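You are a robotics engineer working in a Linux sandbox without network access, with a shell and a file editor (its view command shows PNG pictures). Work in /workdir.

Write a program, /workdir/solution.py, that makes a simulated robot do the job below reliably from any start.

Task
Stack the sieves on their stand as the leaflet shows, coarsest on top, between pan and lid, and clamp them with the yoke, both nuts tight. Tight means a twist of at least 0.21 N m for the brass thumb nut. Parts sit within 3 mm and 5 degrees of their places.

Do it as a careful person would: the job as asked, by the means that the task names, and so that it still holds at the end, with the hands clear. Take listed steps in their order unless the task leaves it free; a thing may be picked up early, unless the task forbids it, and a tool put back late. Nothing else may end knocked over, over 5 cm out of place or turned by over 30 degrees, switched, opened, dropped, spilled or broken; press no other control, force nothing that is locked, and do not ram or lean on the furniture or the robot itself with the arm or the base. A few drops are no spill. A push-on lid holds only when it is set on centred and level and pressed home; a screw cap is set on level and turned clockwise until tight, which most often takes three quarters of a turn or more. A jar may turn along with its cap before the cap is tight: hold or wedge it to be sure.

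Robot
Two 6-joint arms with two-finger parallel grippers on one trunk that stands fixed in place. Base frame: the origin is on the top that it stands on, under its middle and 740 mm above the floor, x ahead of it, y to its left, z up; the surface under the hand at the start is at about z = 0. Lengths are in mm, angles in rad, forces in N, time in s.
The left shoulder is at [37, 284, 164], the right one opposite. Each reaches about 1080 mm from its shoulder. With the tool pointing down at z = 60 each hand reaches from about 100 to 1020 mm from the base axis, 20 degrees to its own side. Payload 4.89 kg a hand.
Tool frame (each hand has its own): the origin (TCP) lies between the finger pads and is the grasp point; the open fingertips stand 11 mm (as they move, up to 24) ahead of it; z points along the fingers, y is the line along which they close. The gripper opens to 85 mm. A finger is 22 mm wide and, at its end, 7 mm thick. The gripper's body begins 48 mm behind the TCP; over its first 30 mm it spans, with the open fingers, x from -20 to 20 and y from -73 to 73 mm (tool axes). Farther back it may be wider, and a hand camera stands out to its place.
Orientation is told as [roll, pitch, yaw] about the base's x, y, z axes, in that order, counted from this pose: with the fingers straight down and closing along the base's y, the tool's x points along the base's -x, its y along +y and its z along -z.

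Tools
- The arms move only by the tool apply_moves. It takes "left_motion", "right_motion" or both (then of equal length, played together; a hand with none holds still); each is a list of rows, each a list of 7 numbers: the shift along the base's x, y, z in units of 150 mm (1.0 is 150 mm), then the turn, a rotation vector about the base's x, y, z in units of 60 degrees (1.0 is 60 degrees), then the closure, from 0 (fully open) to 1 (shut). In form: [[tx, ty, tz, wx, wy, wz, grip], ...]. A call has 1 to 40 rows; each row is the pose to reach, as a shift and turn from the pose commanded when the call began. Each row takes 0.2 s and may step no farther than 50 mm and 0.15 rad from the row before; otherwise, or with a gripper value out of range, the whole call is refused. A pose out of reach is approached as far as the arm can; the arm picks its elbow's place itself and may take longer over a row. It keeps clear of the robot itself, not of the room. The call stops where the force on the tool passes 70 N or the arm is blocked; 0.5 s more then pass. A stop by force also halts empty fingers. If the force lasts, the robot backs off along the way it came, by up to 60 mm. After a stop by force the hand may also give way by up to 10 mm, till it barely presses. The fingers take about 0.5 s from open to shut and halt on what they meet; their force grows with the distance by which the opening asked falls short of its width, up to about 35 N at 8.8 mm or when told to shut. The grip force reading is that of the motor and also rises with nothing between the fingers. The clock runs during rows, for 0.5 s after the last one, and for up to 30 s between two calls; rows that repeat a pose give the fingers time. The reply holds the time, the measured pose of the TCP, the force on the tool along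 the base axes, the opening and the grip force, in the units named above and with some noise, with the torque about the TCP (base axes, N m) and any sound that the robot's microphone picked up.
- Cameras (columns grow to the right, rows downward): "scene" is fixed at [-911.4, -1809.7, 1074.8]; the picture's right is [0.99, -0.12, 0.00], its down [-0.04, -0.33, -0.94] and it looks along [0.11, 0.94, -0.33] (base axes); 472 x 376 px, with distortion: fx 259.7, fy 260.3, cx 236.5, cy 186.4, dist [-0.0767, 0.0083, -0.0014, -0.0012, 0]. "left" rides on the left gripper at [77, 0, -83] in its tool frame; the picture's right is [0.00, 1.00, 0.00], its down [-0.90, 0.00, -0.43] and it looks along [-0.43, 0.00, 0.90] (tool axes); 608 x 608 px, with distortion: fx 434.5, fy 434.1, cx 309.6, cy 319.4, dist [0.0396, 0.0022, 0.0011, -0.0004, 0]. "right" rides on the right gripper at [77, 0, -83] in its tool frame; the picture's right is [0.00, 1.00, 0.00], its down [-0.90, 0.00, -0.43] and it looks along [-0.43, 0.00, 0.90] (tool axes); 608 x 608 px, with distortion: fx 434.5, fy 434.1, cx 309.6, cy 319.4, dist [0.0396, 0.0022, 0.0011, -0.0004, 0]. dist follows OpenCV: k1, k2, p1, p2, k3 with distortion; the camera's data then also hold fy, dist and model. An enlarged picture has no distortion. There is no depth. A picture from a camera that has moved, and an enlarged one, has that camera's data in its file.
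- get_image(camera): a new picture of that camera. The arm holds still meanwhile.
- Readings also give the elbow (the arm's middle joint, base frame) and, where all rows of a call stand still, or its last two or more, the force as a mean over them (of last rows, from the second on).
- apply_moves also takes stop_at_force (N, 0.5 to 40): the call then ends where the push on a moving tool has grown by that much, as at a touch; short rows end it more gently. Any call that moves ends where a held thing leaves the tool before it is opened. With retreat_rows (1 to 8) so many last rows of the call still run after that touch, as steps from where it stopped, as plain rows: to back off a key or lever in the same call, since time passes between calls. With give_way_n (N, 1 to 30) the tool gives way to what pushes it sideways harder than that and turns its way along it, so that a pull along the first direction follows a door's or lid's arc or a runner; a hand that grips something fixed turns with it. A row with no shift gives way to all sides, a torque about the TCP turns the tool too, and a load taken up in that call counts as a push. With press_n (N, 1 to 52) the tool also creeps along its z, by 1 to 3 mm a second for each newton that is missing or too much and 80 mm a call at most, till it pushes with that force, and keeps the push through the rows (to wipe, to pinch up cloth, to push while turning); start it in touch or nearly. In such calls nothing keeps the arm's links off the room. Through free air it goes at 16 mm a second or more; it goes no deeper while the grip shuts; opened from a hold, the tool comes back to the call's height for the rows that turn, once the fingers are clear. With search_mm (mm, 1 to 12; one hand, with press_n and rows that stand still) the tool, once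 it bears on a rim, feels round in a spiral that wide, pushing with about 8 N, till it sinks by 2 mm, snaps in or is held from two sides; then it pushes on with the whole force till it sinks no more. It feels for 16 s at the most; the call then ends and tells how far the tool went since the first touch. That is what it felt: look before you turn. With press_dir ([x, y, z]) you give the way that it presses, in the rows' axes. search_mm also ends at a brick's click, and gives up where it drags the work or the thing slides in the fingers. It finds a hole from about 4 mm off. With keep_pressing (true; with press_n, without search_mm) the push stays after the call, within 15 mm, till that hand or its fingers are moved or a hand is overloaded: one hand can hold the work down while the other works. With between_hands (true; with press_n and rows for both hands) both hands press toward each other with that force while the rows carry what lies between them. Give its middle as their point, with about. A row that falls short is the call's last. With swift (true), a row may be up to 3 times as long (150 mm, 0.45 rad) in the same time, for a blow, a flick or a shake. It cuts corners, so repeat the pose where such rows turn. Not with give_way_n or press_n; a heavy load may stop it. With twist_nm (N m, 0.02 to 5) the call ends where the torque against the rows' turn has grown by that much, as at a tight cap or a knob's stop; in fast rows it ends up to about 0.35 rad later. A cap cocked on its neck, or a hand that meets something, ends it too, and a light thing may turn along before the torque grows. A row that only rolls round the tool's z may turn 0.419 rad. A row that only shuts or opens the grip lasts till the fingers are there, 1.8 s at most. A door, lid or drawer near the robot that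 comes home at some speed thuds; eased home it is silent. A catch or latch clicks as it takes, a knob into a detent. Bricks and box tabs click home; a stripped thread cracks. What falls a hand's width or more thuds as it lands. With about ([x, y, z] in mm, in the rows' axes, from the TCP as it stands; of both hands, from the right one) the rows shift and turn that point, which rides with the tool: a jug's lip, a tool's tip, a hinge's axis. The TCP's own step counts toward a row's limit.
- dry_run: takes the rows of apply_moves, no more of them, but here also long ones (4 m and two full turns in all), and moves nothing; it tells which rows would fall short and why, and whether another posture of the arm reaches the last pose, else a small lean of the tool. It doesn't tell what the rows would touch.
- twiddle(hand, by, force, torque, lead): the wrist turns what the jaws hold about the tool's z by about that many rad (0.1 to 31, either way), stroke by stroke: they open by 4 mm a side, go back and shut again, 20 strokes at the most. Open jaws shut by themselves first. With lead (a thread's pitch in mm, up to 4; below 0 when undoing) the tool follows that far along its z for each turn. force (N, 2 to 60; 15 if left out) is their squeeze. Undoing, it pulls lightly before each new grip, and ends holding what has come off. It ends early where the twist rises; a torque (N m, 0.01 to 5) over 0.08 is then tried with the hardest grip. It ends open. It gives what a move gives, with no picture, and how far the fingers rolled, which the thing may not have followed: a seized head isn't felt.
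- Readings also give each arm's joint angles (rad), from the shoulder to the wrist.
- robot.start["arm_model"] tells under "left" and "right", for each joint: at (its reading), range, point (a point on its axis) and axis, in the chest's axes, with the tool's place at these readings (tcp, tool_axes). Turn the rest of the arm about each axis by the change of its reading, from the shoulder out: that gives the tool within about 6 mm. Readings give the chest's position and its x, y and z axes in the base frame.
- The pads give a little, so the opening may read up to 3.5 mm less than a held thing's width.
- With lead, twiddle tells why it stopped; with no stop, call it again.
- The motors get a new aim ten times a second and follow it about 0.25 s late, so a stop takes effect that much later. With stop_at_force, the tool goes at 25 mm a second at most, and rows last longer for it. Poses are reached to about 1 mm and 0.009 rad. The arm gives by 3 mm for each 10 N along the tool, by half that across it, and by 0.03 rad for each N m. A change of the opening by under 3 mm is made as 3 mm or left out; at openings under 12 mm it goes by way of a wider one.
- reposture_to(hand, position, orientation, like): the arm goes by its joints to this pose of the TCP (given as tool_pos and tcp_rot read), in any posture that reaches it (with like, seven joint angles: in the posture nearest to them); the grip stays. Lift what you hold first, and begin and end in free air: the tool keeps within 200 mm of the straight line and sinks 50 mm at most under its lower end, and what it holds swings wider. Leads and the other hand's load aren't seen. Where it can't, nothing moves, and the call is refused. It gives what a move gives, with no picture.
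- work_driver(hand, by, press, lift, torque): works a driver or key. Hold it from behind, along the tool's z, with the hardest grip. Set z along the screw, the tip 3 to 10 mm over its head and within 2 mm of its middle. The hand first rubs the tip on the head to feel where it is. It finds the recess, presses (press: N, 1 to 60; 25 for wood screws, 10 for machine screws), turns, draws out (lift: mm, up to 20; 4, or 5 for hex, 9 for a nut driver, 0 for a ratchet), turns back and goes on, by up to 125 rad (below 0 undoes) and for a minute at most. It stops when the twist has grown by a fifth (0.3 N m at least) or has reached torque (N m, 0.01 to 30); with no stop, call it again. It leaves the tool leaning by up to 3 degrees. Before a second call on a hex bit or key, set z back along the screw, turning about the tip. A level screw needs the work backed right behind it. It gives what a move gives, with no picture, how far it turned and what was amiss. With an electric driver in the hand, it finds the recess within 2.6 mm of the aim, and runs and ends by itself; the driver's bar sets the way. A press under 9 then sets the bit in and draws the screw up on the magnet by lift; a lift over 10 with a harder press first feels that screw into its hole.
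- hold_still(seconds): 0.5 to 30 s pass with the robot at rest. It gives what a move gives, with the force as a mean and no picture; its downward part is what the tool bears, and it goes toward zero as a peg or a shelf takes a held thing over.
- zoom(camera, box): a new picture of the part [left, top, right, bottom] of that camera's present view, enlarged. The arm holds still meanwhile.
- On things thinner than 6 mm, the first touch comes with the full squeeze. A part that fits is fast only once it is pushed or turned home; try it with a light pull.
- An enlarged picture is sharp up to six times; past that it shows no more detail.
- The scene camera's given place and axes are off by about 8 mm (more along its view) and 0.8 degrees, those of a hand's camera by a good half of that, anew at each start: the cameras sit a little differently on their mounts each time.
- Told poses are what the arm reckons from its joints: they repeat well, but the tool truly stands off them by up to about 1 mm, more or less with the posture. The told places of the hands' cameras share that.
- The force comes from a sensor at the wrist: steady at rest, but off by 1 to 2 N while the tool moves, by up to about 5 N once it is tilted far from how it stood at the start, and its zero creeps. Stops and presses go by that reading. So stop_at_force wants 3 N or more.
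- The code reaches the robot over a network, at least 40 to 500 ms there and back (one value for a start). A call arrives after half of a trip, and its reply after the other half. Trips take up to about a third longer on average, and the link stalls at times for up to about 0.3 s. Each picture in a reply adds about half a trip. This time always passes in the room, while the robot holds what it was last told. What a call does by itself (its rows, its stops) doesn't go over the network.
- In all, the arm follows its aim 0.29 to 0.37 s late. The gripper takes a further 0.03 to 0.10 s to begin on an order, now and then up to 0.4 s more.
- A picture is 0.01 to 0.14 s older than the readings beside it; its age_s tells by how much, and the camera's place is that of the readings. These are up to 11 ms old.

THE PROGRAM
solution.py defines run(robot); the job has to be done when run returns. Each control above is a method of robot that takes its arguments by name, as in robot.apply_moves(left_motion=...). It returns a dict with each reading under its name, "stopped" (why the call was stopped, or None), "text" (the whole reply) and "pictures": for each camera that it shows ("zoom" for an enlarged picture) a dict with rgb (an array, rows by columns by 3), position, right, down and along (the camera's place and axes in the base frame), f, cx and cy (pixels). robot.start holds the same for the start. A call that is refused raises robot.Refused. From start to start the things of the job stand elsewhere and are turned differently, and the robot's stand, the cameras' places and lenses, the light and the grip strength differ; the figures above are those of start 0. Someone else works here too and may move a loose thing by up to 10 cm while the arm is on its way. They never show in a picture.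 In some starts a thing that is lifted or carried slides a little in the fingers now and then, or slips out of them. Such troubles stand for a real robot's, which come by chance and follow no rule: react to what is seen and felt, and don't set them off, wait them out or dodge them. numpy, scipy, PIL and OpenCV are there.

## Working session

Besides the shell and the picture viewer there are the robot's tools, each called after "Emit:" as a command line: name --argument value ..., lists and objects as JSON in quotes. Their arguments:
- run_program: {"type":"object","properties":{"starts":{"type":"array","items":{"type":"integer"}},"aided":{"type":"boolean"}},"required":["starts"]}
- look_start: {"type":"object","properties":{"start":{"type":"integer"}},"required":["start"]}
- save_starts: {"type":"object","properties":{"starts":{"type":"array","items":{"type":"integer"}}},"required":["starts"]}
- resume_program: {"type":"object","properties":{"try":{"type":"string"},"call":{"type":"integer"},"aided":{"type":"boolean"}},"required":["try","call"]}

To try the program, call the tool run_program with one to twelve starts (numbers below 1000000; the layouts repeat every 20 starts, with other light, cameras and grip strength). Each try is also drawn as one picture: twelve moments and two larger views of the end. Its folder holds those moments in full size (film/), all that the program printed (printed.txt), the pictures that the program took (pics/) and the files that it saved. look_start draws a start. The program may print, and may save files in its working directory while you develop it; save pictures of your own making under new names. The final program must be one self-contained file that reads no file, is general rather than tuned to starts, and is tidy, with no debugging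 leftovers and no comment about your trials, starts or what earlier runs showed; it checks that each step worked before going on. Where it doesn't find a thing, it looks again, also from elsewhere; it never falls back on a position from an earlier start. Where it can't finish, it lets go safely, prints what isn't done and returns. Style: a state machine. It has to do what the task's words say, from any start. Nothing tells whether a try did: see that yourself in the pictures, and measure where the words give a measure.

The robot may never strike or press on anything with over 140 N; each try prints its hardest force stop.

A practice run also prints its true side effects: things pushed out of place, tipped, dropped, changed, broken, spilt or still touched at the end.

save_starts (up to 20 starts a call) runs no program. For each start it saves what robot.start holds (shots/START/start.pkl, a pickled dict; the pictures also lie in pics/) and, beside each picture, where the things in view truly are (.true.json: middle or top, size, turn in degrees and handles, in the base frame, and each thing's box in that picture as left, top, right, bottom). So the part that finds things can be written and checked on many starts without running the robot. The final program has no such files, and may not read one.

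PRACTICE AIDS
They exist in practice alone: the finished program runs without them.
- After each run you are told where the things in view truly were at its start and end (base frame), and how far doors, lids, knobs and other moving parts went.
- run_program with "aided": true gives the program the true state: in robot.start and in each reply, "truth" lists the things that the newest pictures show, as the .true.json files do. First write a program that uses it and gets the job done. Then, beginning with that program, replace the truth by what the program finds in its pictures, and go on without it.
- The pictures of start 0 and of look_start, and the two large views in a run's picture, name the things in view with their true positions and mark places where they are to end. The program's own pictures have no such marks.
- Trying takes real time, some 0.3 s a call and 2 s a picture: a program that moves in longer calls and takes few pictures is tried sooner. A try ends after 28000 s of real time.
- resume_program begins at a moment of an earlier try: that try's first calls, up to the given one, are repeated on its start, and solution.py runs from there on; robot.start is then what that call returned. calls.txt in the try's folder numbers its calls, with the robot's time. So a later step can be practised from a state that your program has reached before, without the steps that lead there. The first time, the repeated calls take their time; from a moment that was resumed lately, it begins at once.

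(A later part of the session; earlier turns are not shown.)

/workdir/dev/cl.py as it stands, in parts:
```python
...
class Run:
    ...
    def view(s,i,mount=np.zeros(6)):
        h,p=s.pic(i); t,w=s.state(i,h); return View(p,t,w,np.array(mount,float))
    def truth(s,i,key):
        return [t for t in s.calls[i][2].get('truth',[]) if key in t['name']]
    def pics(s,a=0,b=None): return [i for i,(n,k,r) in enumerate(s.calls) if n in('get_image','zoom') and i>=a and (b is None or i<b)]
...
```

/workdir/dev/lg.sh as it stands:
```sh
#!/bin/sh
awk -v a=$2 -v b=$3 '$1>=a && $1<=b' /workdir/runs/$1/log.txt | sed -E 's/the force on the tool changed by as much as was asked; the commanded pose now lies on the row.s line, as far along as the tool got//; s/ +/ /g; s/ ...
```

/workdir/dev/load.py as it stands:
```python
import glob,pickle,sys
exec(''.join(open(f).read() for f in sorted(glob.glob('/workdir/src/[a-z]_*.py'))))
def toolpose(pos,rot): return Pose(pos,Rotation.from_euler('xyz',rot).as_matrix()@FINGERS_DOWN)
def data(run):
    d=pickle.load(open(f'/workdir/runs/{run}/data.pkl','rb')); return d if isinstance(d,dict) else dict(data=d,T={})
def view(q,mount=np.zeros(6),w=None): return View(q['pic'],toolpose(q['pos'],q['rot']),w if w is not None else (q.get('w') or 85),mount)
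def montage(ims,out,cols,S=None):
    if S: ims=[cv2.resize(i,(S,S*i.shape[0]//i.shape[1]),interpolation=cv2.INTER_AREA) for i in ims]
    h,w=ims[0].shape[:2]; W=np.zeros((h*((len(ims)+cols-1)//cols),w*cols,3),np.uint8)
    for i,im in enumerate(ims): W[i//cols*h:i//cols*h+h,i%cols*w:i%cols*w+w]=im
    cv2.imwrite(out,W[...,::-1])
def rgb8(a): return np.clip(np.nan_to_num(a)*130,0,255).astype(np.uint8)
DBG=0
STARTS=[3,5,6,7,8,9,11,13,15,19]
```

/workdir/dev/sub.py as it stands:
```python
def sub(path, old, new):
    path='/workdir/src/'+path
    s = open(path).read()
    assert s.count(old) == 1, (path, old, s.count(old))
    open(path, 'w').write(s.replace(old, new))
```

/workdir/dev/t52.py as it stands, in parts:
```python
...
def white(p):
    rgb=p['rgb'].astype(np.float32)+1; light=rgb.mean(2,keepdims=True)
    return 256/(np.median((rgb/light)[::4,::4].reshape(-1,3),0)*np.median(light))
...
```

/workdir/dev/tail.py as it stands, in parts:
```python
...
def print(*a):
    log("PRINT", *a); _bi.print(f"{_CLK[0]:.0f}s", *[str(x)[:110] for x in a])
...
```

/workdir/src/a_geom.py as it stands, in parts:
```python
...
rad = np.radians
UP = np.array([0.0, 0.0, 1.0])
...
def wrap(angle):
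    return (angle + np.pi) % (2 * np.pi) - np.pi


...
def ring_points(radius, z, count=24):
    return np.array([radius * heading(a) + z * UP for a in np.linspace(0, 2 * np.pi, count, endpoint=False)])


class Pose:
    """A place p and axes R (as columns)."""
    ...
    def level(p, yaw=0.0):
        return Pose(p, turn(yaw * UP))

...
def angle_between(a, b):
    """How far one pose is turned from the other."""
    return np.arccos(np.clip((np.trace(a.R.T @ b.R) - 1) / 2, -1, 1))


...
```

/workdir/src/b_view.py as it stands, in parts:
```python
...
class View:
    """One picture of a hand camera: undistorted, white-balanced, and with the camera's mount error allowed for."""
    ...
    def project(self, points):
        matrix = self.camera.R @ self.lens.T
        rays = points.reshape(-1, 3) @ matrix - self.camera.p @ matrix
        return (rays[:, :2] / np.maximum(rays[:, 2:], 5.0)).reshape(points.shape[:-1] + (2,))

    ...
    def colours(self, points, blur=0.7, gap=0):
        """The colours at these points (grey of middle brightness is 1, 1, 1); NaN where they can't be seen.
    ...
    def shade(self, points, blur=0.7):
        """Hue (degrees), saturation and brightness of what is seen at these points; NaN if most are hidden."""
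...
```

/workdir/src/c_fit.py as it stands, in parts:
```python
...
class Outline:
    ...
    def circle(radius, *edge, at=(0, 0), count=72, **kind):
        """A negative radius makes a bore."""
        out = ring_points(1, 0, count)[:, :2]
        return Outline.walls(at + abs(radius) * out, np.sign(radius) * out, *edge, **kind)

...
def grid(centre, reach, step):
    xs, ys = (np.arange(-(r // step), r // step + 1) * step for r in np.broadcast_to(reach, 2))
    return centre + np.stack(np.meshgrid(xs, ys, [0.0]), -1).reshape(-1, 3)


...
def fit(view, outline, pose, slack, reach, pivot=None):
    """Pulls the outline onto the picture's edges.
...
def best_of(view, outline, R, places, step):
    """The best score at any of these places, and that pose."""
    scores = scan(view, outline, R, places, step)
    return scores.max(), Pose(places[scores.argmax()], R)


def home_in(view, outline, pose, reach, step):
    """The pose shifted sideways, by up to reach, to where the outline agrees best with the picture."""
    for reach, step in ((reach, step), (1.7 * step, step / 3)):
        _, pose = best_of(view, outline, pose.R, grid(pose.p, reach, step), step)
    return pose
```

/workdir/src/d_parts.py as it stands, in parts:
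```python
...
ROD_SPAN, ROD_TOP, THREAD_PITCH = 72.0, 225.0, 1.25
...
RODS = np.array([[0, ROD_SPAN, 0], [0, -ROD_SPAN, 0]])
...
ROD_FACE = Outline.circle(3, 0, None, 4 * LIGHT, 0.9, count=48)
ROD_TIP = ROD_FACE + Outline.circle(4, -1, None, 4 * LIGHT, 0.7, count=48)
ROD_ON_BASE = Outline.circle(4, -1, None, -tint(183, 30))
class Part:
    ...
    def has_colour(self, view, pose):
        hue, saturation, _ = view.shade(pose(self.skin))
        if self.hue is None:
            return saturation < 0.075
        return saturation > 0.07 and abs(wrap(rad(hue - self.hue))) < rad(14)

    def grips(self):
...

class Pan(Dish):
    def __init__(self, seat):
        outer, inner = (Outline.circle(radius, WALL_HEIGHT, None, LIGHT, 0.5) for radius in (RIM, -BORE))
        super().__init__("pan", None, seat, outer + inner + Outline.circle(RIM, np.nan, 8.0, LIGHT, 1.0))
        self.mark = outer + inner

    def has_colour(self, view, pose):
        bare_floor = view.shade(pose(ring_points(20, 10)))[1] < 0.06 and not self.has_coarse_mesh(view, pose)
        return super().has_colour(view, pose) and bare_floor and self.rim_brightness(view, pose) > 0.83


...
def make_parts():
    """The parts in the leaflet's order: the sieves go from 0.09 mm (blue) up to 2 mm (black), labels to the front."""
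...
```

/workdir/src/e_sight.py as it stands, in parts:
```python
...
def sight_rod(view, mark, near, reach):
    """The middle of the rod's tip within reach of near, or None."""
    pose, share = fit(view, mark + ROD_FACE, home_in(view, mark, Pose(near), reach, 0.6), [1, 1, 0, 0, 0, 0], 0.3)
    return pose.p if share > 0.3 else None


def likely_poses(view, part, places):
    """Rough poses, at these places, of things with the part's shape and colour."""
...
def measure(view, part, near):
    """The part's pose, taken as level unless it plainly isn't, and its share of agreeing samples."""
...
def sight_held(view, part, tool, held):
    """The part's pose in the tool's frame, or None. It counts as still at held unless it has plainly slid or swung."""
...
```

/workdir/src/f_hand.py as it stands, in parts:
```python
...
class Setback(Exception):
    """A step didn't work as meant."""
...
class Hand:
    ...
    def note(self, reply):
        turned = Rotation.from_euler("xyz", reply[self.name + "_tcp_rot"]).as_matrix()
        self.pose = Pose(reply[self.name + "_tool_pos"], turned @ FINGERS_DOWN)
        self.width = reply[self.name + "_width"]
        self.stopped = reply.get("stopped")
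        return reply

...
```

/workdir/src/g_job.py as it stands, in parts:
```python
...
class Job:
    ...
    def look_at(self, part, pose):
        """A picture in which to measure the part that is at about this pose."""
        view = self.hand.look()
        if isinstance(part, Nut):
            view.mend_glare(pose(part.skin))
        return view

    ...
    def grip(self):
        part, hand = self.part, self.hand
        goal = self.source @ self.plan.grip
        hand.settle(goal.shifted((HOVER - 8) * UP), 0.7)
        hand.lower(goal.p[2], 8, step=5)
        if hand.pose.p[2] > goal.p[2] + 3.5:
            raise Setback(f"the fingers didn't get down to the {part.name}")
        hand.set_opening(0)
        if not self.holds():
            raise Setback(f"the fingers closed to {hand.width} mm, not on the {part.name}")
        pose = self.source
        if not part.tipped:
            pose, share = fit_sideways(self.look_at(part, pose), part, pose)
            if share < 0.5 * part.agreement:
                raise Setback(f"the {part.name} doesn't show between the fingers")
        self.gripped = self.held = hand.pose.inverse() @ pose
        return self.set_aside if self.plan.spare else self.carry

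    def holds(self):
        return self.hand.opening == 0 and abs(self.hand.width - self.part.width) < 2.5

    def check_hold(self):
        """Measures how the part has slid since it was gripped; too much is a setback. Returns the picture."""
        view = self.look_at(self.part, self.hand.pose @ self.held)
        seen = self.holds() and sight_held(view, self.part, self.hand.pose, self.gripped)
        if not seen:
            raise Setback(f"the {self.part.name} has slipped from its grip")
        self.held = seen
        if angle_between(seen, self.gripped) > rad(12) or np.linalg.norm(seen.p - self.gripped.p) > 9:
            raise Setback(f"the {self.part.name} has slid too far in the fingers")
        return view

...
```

```bash
cd /workdir && export OMP_NUM_THREADS=1 && cat > /tmp/e.py <<'E'
exec(open('/workdir/dev/sub.py').read())
sub('e_sight.py','''    """The middle of the rod's tip within reach of near, or None."""
    pose, share = fit(view, mark + ROD_FACE, home_in(view, mark, Pose(near), reach, 0.6), [1, 1, 0, 0, 0, 0], 0.3)
    return pose.p if share > 0.3 else None
''','''    """The middle of the rod's tip within reach of near, or None. Unlike its thread, the tip is evenly bright."""
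    places = grid(near, reach, 0.6)
    face = view.colours(places[:, None] + ring_points(1.8, 0, 12)).mean(-1)
    places = places[face.std(1) < 0.05 * face.mean(1)]
    if not len(places):
        return None
    rough = best_of(view, mark, np.eye(3), places, 0.6)[1]
    pose, share = fit(view, mark + ROD_FACE, home_in(view, mark, rough, 0, 0.6), [1, 1, 0, 0, 0, 0], 0.3)
    return pose.p if share > 0.3 else None
''')
E
python3 /tmp/e.py; cat > dev/t55.py <<'E'
exec(open('/workdir/dev/cl.py').read())
import glob,os
def old(view,mark,near,reach):
    pose, share = fit(view, mark + ROD_FACE, home_in(view, mark, Pose(near), reach, 0.6), [1, 1, 0, 0, 0, 0], 0.3)
    return pose.p if share > 0.3 else None
D=pickle.load(open('/workdir/dev/rods.pkl','rb'))
for k,d in enumerate(D):
    v=View(d['pic'],Pose(*d['tool']),d['w'],d['mount'])
    a,b=old(v,ROD_TIP,d['tip'],3),sight_rod(v,ROD_TIP,d['tip'],3)
    if b is None or np.linalg.norm(a-b)>0.1: print(k,d['name'],np.round(a-d['tip'],2),b if b is None else np.round(b-d['tip'],2))
cnt=0
for d in sorted(glob.glob('/workdir/runs/02[156]_*')):
    name=os.path.basename(d); R=Run(name)
    for i in R.pics(0,90):
        n=R.notes[i]
        if n['state']!='calibrate' or R.calls[i][0]!='zoom': continue
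        n=R.note(i); v=R.nview(i); tips=n['stand'](RODS+ROD_TOP*UP); tip=tips[np.linalg.norm(v.project(tips)-304,axis=1).argmin()]
        a,b=old(v,ROD_ON_BASE,tip,16),sight_rod(v,ROD_ON_BASE,tip,16); cnt+=1
        if a is None or b is None or np.linalg.norm(a-b)>0.1: print(name,i,a if a is None else np.round(a-tip,2),b if b is None else np.round(b-tip,2))
print(cnt)
E
python3 dev/t55.py
```

```text
74 026_start145 [-2.47  4.04  0.  ] [-0.17 -1.16  0.  ]
75 026_start145 [-2.35  3.75  0.  ] [-0.24 -1.05  0.  ]
025_start136 47 [-1.94 -1.08  0.  ] [-2.27  0.75  0.  ]
224
```

```bash
cd /workdir && export OMP_NUM_THREADS=1 && cat > dev/t56.py <<'E'
exec(open('/workdir/dev/cl.py').read())
R=Run('025_start136'); i=47
n=R.note(i); v=R.nview(i); tips=n['stand'](RODS+ROD_TOP*UP); tip=tips[np.linalg.norm(v.project(tips)-304,axis=1).argmin()]
im=rgb8(v.image)
for off,c in (([-1.94,-1.08,0],(0,255,0)),([-2.27,0.75,0],(255,0,255))):
    for u in v.project(tip+off+ring_points(3,0)): cv2.circle(im,tuple(np.round(u).astype(int).tolist()),1,c,-1)
    face=v.colours(tip+off+ring_points(1.8,0,12)).mean(-1); print(face.std()/face.mean())
montage([im],'/workdir/pics/m.png',1,608)
E
python3 dev/t56.py; sh dev/lg.sh 025_start136 0 100 | grep -E "rod|mount"
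```

```text
0.099956214
0.0052965404
 10.6 #8 .solve_mount [-0.4 -3. 6.4 -0.1 0.6 0.3] miss 0.10
 10.6 #9 .sight_rod [0.44 0.38 0. ]
 10.6 #9 .solve_mount [-0. -3. 6.3 -0.8 2.2 0.7] miss 0.09
 15.0 #12 .solve_mount [ 7.1 -6. 4.6 0.9 3.4 1. ] miss 0.18
 15.0 #13 .sight_rod [-0.47 0.07 0. ]
 15.0 #13 .solve_mount [ 7.4 -6.2 4.6 0.7 2.5 1.2] miss 0.17
 20.4 #17 .solve_mount [ 7.5 -6.2 4.7 0.5 1.8 1.8] miss 0.18
 20.4 #18 .sight_rod [0.19 0.15 0. ]
 20.4 #18 .solve_mount [ 7.4 -6.3 4.7 0.2 2.1 1.9] miss 0.17
 24.9 #21 .solve_mount [ 7.3 -6.4 4.7 0.3 1.3 2.8] miss 0.44
 24.9 #22 .sight_rod [0.59 0.59 0. ]
 24.9 #22 .solve_mount [ 7.5 -6.6 4.6 -0.4 0.5 3.4] miss 0.55
 67.4 #47 .solve_mount [-0.7 -0.8 1.9 -0.1 -0.9 -0.4] miss 0.03
 67.4 #48 .sight_rod [-1.94 -1.08 0. ]
 67.4 #48 .solve_mount [ 0. -0.7 1.6 3.5 -4.2 -3.4] miss 0.11
 71.8 #51 .solve_mount [ 1.9 -1.6 1.1 2. -4.4 -2.6] miss 0.13
 71.8 #52 .sight_rod [-1.51 -0. 0. ]
 71.8 #52 .solve_mount [ 1.1 -2.3 0.9 0.5 -2.7 -2.2] miss 0.31
 77.0 #56 .solve_mount [ 1.2 -2.5 1.2 -0.8 2.4 -12.7] miss 0.53
 77.0 #57 .sight_rod [-1.64 1.82 0. ]
 77.0 #57 .solve_mount [ 0.1 -1.6 1.5 1.7 5.8 -11.2] miss 1.28
 81.4 #60 .solve_mount [ 0.2 -1.6 1.7 1.6 5.7 -10.8] miss 1.36
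 81.4 #61 .sight_rod [0.68 0.37 0. ]
 81.4 #61 .solve_mount [ 0. -1.4 1.8 2. 6.2 -10.5] miss 1.48
```

View /workdir/pics/m.png

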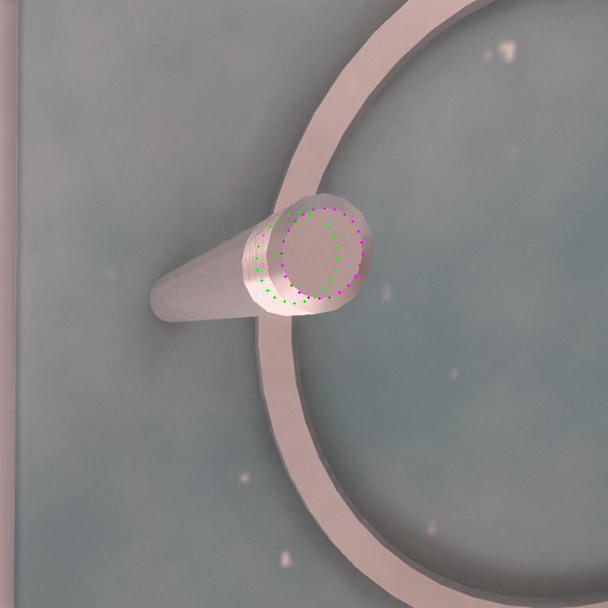

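```bash
cd /workdir && export OMP_NUM_THREADS=1 && cat > /tmp/e.py <<'E'
exec(open('/workdir/dev/sub.py').read())
sub('g_job.py','''        view = self.look_at(self.part, self.hand.pose @ self.held)
        seen = self.holds() and sight_held(view, self.part, self.hand.pose, self.gripped)
        if not seen:
            raise Setback(f"the {self.part.name} has slipped from its grip")
        self.held = seen
        if angle_between(seen, self.gripped) > rad(12) or np.linalg.norm(seen.p - self.gripped.p) > 9:
            raise Setback(f"the {self.part.name} has slid too far in the fingers")
''','''        part, hand = self.part, self.hand
        view = self.look_at(part, hand.pose @ self.held)
        if not self.holds():
            raise Setback(f"the {part.name} has slipped from its grip")
        seen = sight_held(view, part, hand.pose, self.gripped)
        if not seen and part.tries < 4:
            raise Setback(f"the {part.name} doesn't show as it was gripped")
        self.held = seen or self.held
        if angle_between(self.held, self.gripped) > rad(12) or np.linalg.norm(self.held.p - self.gripped.p) > 9:
            raise Setback(f"the {part.name} has slid too far in the fingers")
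''')
E
python3 /tmp/e.py; cat > dev/t57.py <<'E'
exec(open('/workdir/dev/cl.py').read())
import glob,os
parts=make_parts(); out={}
for d in sorted(glob.glob('/workdir/runs/02[0156]_*'))+sorted(glob.glob('/workdir/runs/01[679]_*')):
    name=os.path.basename(d)
    try: R=Run(name)
    except Exception: continue
    if not R.notes: continue
    for i in R.pics():
        n=R.notes[i]
        if not n or n.get('state') not in('inspect','find','read_label') or R.calls[i][0]!='zoom' or n['done']>7: continue
        part=parts[n['done']]
        t=[x for x in R.truth(i,'receiver' if part.name=='pan' else part.name) if 'tray' not in x['name']]
        if not t: continue
        n=R.note(i); v=R.nview(i); pose=Pose.level(np.array(t[0]['centre'],float)-part.height/2*UP,rad(t[0]['yaw']))
        if np.linalg.norm(v.project(pose.p+part.height/2*UP)-304)>60: continue
        pose,share=measure(v,part,home_in(v,part.outline,pose,3,1.5))
        hue,sat,br=v.shade(pose(part.skin))
        out.setdefault(part.name,[]).append((round(float(sat),3),round(float(hue)),round(float(br/v.white.mean()),2),round(float(share),2),name[4:],i,n['state'],bool(part.has_colour(v,pose))))
pickle.dump(out,open('/workdir/dev/shades.pkl','wb'))
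for k,v in out.items():
    part=[p for p in parts if p.name==k][0]
    print(k,len(v),'no colour:',[x for x in v if not x[-1]])
    if part.hue is None: print('   sat',sorted(v)[-4:])
    else: print('   sat',sorted(v)[:3],'\n   hue',part.hue,np.percentile([np.degrees(wrap(rad(x[1]-part.hue))) for x in v],[0,2,50,98,100]))
    print('   share',part.agreement,[x[3:7] for x in sorted(v,key=lambda x:x[3])[:4]])
    print('   bright',max(x[2] for x in v))
E
timeout 560 python3 dev/t57.py
```

```text
pan 131 no colour: []
   sat [(0.035, 17, 0.66, 0.59, 'start107', 99, 'inspect', True), (0.036, 15, 0.62, 0.55, 'start107', 97, 'inspect', True), (0.036, 20, 0.72, 0.61, 'start107', 93, 'inspect', True), (0.037, 16, 0.68, 0.69, 'start127', 97, 'inspect', True)]
   share 0.5 [(0.51, 'start100', 96, 'inspect'), (0.52, 'start125', 94, 'inspect'), (0.52, 'start125', 274, 'find'), (0.52, 'start125', 102, 'inspect')]
   bright 0.9
blue sieve 178 no colour: []
   sat [(0.197, -138, 0.65, 0.88, 'start108', 126, 'inspect', True), (0.206, -138, 0.6, 0.9, 'start123', 179, 'inspect', True), (0.212, -138, 0.64, 0.85, 'start131', 126, 'inspect', True)] 
   hue 221 [-4. -4. -2.  1.  1.]
   share 0.5 [(0.72, 'start103', 132, 'find'), (0.75, 'start133', 110, 'find'), (0.76, 'start133', 119, 'read_label'), (0.79, 'start103', 141, 'read_label')]
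   bright 0.72
green sieve 168 no colour: []
   sat [(0.148, 123, 0.6, 0.85, 'start108', 174, 'inspect', True), (0.149, 127, 0.6, 0.81, 'start104', 164, 'inspect', True), (0.149, 128, 0.58, 0.88, 'start165', 181, 'inspect', True)] 
   hue 127 [-4. -3.  0.  4.  5.]
   share 0.5 [(0.73, 'start116', 140, 'find'), (0.78, 'start138', 144, 'find'), (0.78, 'start153', 157, 'inspect'), (0.78, 'start108', 143, 'find')]
   bright 0.67
yellow sieve 174 no colour: []
   sat [(0.227, 56, 0.89, 0.75, 'start128', 190, 'inspect', True), (0.279, 49, 0.84, 0.8, 'start131', 186, 'inspect', True), (0.283, 54, 0.84, 0.78, 'start133', 198, 'inspect', True)] 
   hue 45 [-2. -1.  1.  6. 11.]
   share 0.5 [(0.69, 'start118', 160, 'find'), (0.72, 'start118', 163, 'read_label'), (0.72, 'start123', 227, 'find'), (0.72, 'start112', 176, 'find')]
   bright 0.89
red sieve 161 no colour: []
   sat [(0.318, 2, 0.72, 0.72, 'start128', 219, 'inspect', True), (0.328, 1, 0.52, 0.72, 'start153', 239, 'inspect', True), (0.332, 1, 0.64, 0.72, 'start104', 225, 'inspect', True)] 
   hue 2 [-2. -1.  0.  2.  2.]
   share 0.5 [(0.69, 'start165', 239, 'inspect'), (0.69, 'start105', 318, 'inspect'), (0.7, 'start114', 247, 'inspect'), (0.71, 'start121', 328, 'inspect')]
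   bright 0.72
black sieve 237 no colour: [(0.025, 38, 0.47, 0.32, 'start133', 264, 'read_label', False), (0.012, 21, 0.45, 0.43, 'start133', 288, 'read_label', False), (0.016, 32, 0.45, 0.46, 'start133', 312, 'read_label', False), (0.012, 57, 0.44, 0.38, 'start133', 336, 'read_label', False), (0.014, 15, 0.43, 0.41, 'start133', 360, 'read_label', False), (0.019, 21, 0.45, 0.39, 'start133', 384, 'read_label', False), (0.01, 37, 0.43, 0.41, 'start133', 408, 'read_label', False), (0.008, 9, 0.45, 0.35, 'start133', 432, 'read_label', False), (0.005, 12, 0.48, 0.38, 'start133', 455, 'read_label', False), (0.002, -121, 0.45, 0.35, 'start133', 479, 'read_label', False)]
   sat [(0.025, 38, 0.47, 0.32, 'start133', 264, 'read_label', False), (0.026, 27, 0.41, 0.82, 'start109', 272, 'read_label', True), (0.026, 28, 0.4, 0.86, 'start109', 253, 'find', True), (0.026, 32, 0.39, 0.81, 'start135', 252, 'read_label', True)]
   share 0.3 [(0.32, 'start133', 264, 'read_label'), (0.35, 'start133', 432, 'read_label'), (0.35, 'start133', 479, 'read_label'), (0.38, 'start133', 336, 'read_label')]
   bright 0.67
lid 110 no colour: []
   sat [(0.022, 27, 0.73, 0.93, 'start139', 257, 'find', True), (0.022, 30, 0.66, 0.94, 'start122', 253, 'find', True), (0.023, 25, 0.73, 0.98, 'start132', 278, 'find', True), (0.028, 30, 0.64, 0.98, 'start109', 334, 'find', True)]
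   share 0.62 [(0.76, 'start127', 334, 'inspect'), (0.79, 'start125', 425, 'inspect'), (0.8, 'start107', 279, 'inspect'), (0.8, 'start153', 299, 'inspect')]
   bright 0.91
yoke 111 no colour: []
   sat [(0.322, 24, 0.63, 0.82, 'start128', 309, 'inspect', True), (0.35, 25, 0.73, 0.82, 'start131', 369, 'inspect', True), (0.352, 25, 0.65, 0.91, 'start131', 344, 'find', True)] 
   hue 24 [-3. -2. -1.  1.  2.]
   share 0.5 [(0.8, 'start118', 363, 'inspect'), (0.8, 'start119', 309, 'inspect'), (0.81, 'start111', 320, 'inspect'), (0.81, 'start116', 320, 'inspect')]
   bright 0.76
```

```bash
cd /workdir && export OMP_NUM_THREADS=1 && python3 - <<'E'
import pickle,numpy as np
o=pickle.load(open('dev/shades.pkl','rb'))
print(sorted(x[3] for x in o['pan'] if x[6]=='inspect'))
print(sorted(x[3] for x in o['pan'] if x[6]=='find'))
print(sorted(x[3] for x in o['black sieve'] if x[6]=='inspect'))
E
cat > dev/t58.py <<'E'
exec(open('/workdir/dev/cl.py').read())
import glob,os
parts=make_parts(); out=[]
for d in sorted(glob.glob('/workdir/runs/02[156]_*')):
    name=os.path.basename(d); R=Run(name)
    for i in R.pics():
        n=R.notes[i]
        if n.get('state') not in('find',) or R.calls[i][0]!='zoom' or n['done'] not in(5,6): continue
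        part=parts[n['done']]
        t=[x for x in R.truth(i,part.name) if 'tray' not in x['name']]
        if not t: continue
        v=R.nview(i); p=np.array(t[0]['centre'],float)-part.height/2*UP
        if np.linalg.norm(v.project(p+part.height/2*UP)-304)>60: continue
        best=0
        for rough in likely_poses(v,parts[0],grid(p,16,4)):
            pose,share=measure(v,parts[0],rough)
            if parts[0].has_colour(v,pose): best=max(best,share)
        out.append((round(float(best),2),part.name,name,i))
print(sorted(out)[-8:])
E
python3 dev/t58.py
```

```text
[0.51, 0.52, 0.52, 0.55, 0.55, 0.55, 0.56, 0.56, 0.56, 0.56, 0.57, 0.57, 0.57, 0.58, 0.58, 0.59, 0.59, 0.59, 0.59, 0.6, 0.61, 0.61, 0.61, 0.61, 0.61, 0.61, 0.61, 0.63, 0.63, 0.63, 0.64, 0.64, 0.64, 0.65, 0.65, 0.65, 0.65, 0.65, 0.65, 0.66, 0.66, 0.66, 0.68, 0.68, 0.69, 0.69, 0.69, 0.7, 0.7, 0.7, 0.71, 0.71, 0.72, 0.72, 0.74]
[0.52, 0.53, 0.53, 0.54, 0.54, 0.54, 0.56, 0.56, 0.56, 0.57, 0.58, 0.58, 0.59, 0.59, 0.6, 0.6, 0.6, 0.61, 0.63, 0.64, 0.64, 0.64, 0.64, 0.65, 0.66, 0.66, 0.66, 0.67, 0.69, 0.7, 0.7, 0.7, 0.7, 0.71, 0.71, 0.71, 0.71, 0.72, 0.72, 0.73, 0.73, 0.73, 0.73, 0.73, 0.73, 0.73, 0.73, 0.73, 0.73, 0.74, 0.74, 0.74, 0.74, 0.74, 0.74, 0.74, 0.74, 0.74, 0.74, 0.74, 0.74, 0.74, 0.74, 0.75, 0.75, 0.75, 0.75, 0.75, 0.75, 0.75, 0.75, 0.76, 0.76, 0.77, 0.77, 0.77]
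[0.66, 0.74, 0.74, 0.75, 0.75, 0.76, 0.76, 0.78, 0.78, 0.78, 0.79, 0.79, 0.79, 0.79, 0.79, 0.79, 0.79, 0.8, 0.8, 0.8, 0.8, 0.81, 0.81, 0.81, 0.81, 0.81, 0.81, 0.82, 0.82, 0.82, 0.82, 0.83, 0.83, 0.83, 0.83, 0.83, 0.83, 0.84, 0.84, 0.84, 0.85, 0.85, 0.85, 0.85, 0.85, 0.85, 0.85, 0.86, 0.87, 0.87, 0.87, 0.87, 0.88, 0.88, 0.89, 0.9, 0.9]
[(0.0, 'lid', '025_start137', 335), (0.0, 'lid', '025_start138', 274), (0.0, 'lid', '025_start139', 257), (0.0, 'lid', '025_start145', 259), (0.0, 'lid', '026_start133', 295), (0.0, 'lid', '026_start145', 252), (0.0, 'lid', '026_start153', 277), (0.0, 'lid', '026_start165', 272)]
```

```bash
cd /workdir && export OMP_NUM_THREADS=1 && cat > /tmp/e.py <<'E'
exec(open('/workdir/dev/sub.py').read())
sub('d_parts.py','''class Pan(Dish):
    def __init__''','''class Pan(Dish):
    agreement = 0.42

    def __init__''')
sub('d_parts.py','''        return saturation > 0.07 and abs(wrap(rad(hue - self.hue))) < rad(14)
''','''        return saturation > 0.07 and -rad(14) < wrap(rad(hue - self.hue)) < rad(18)
''')
E
python3 /tmp/e.py; sh dev/build.sh; awk 'length>120' src/*.py; cp -r src dev/src_v5
```

```text
1719 solution.py
```

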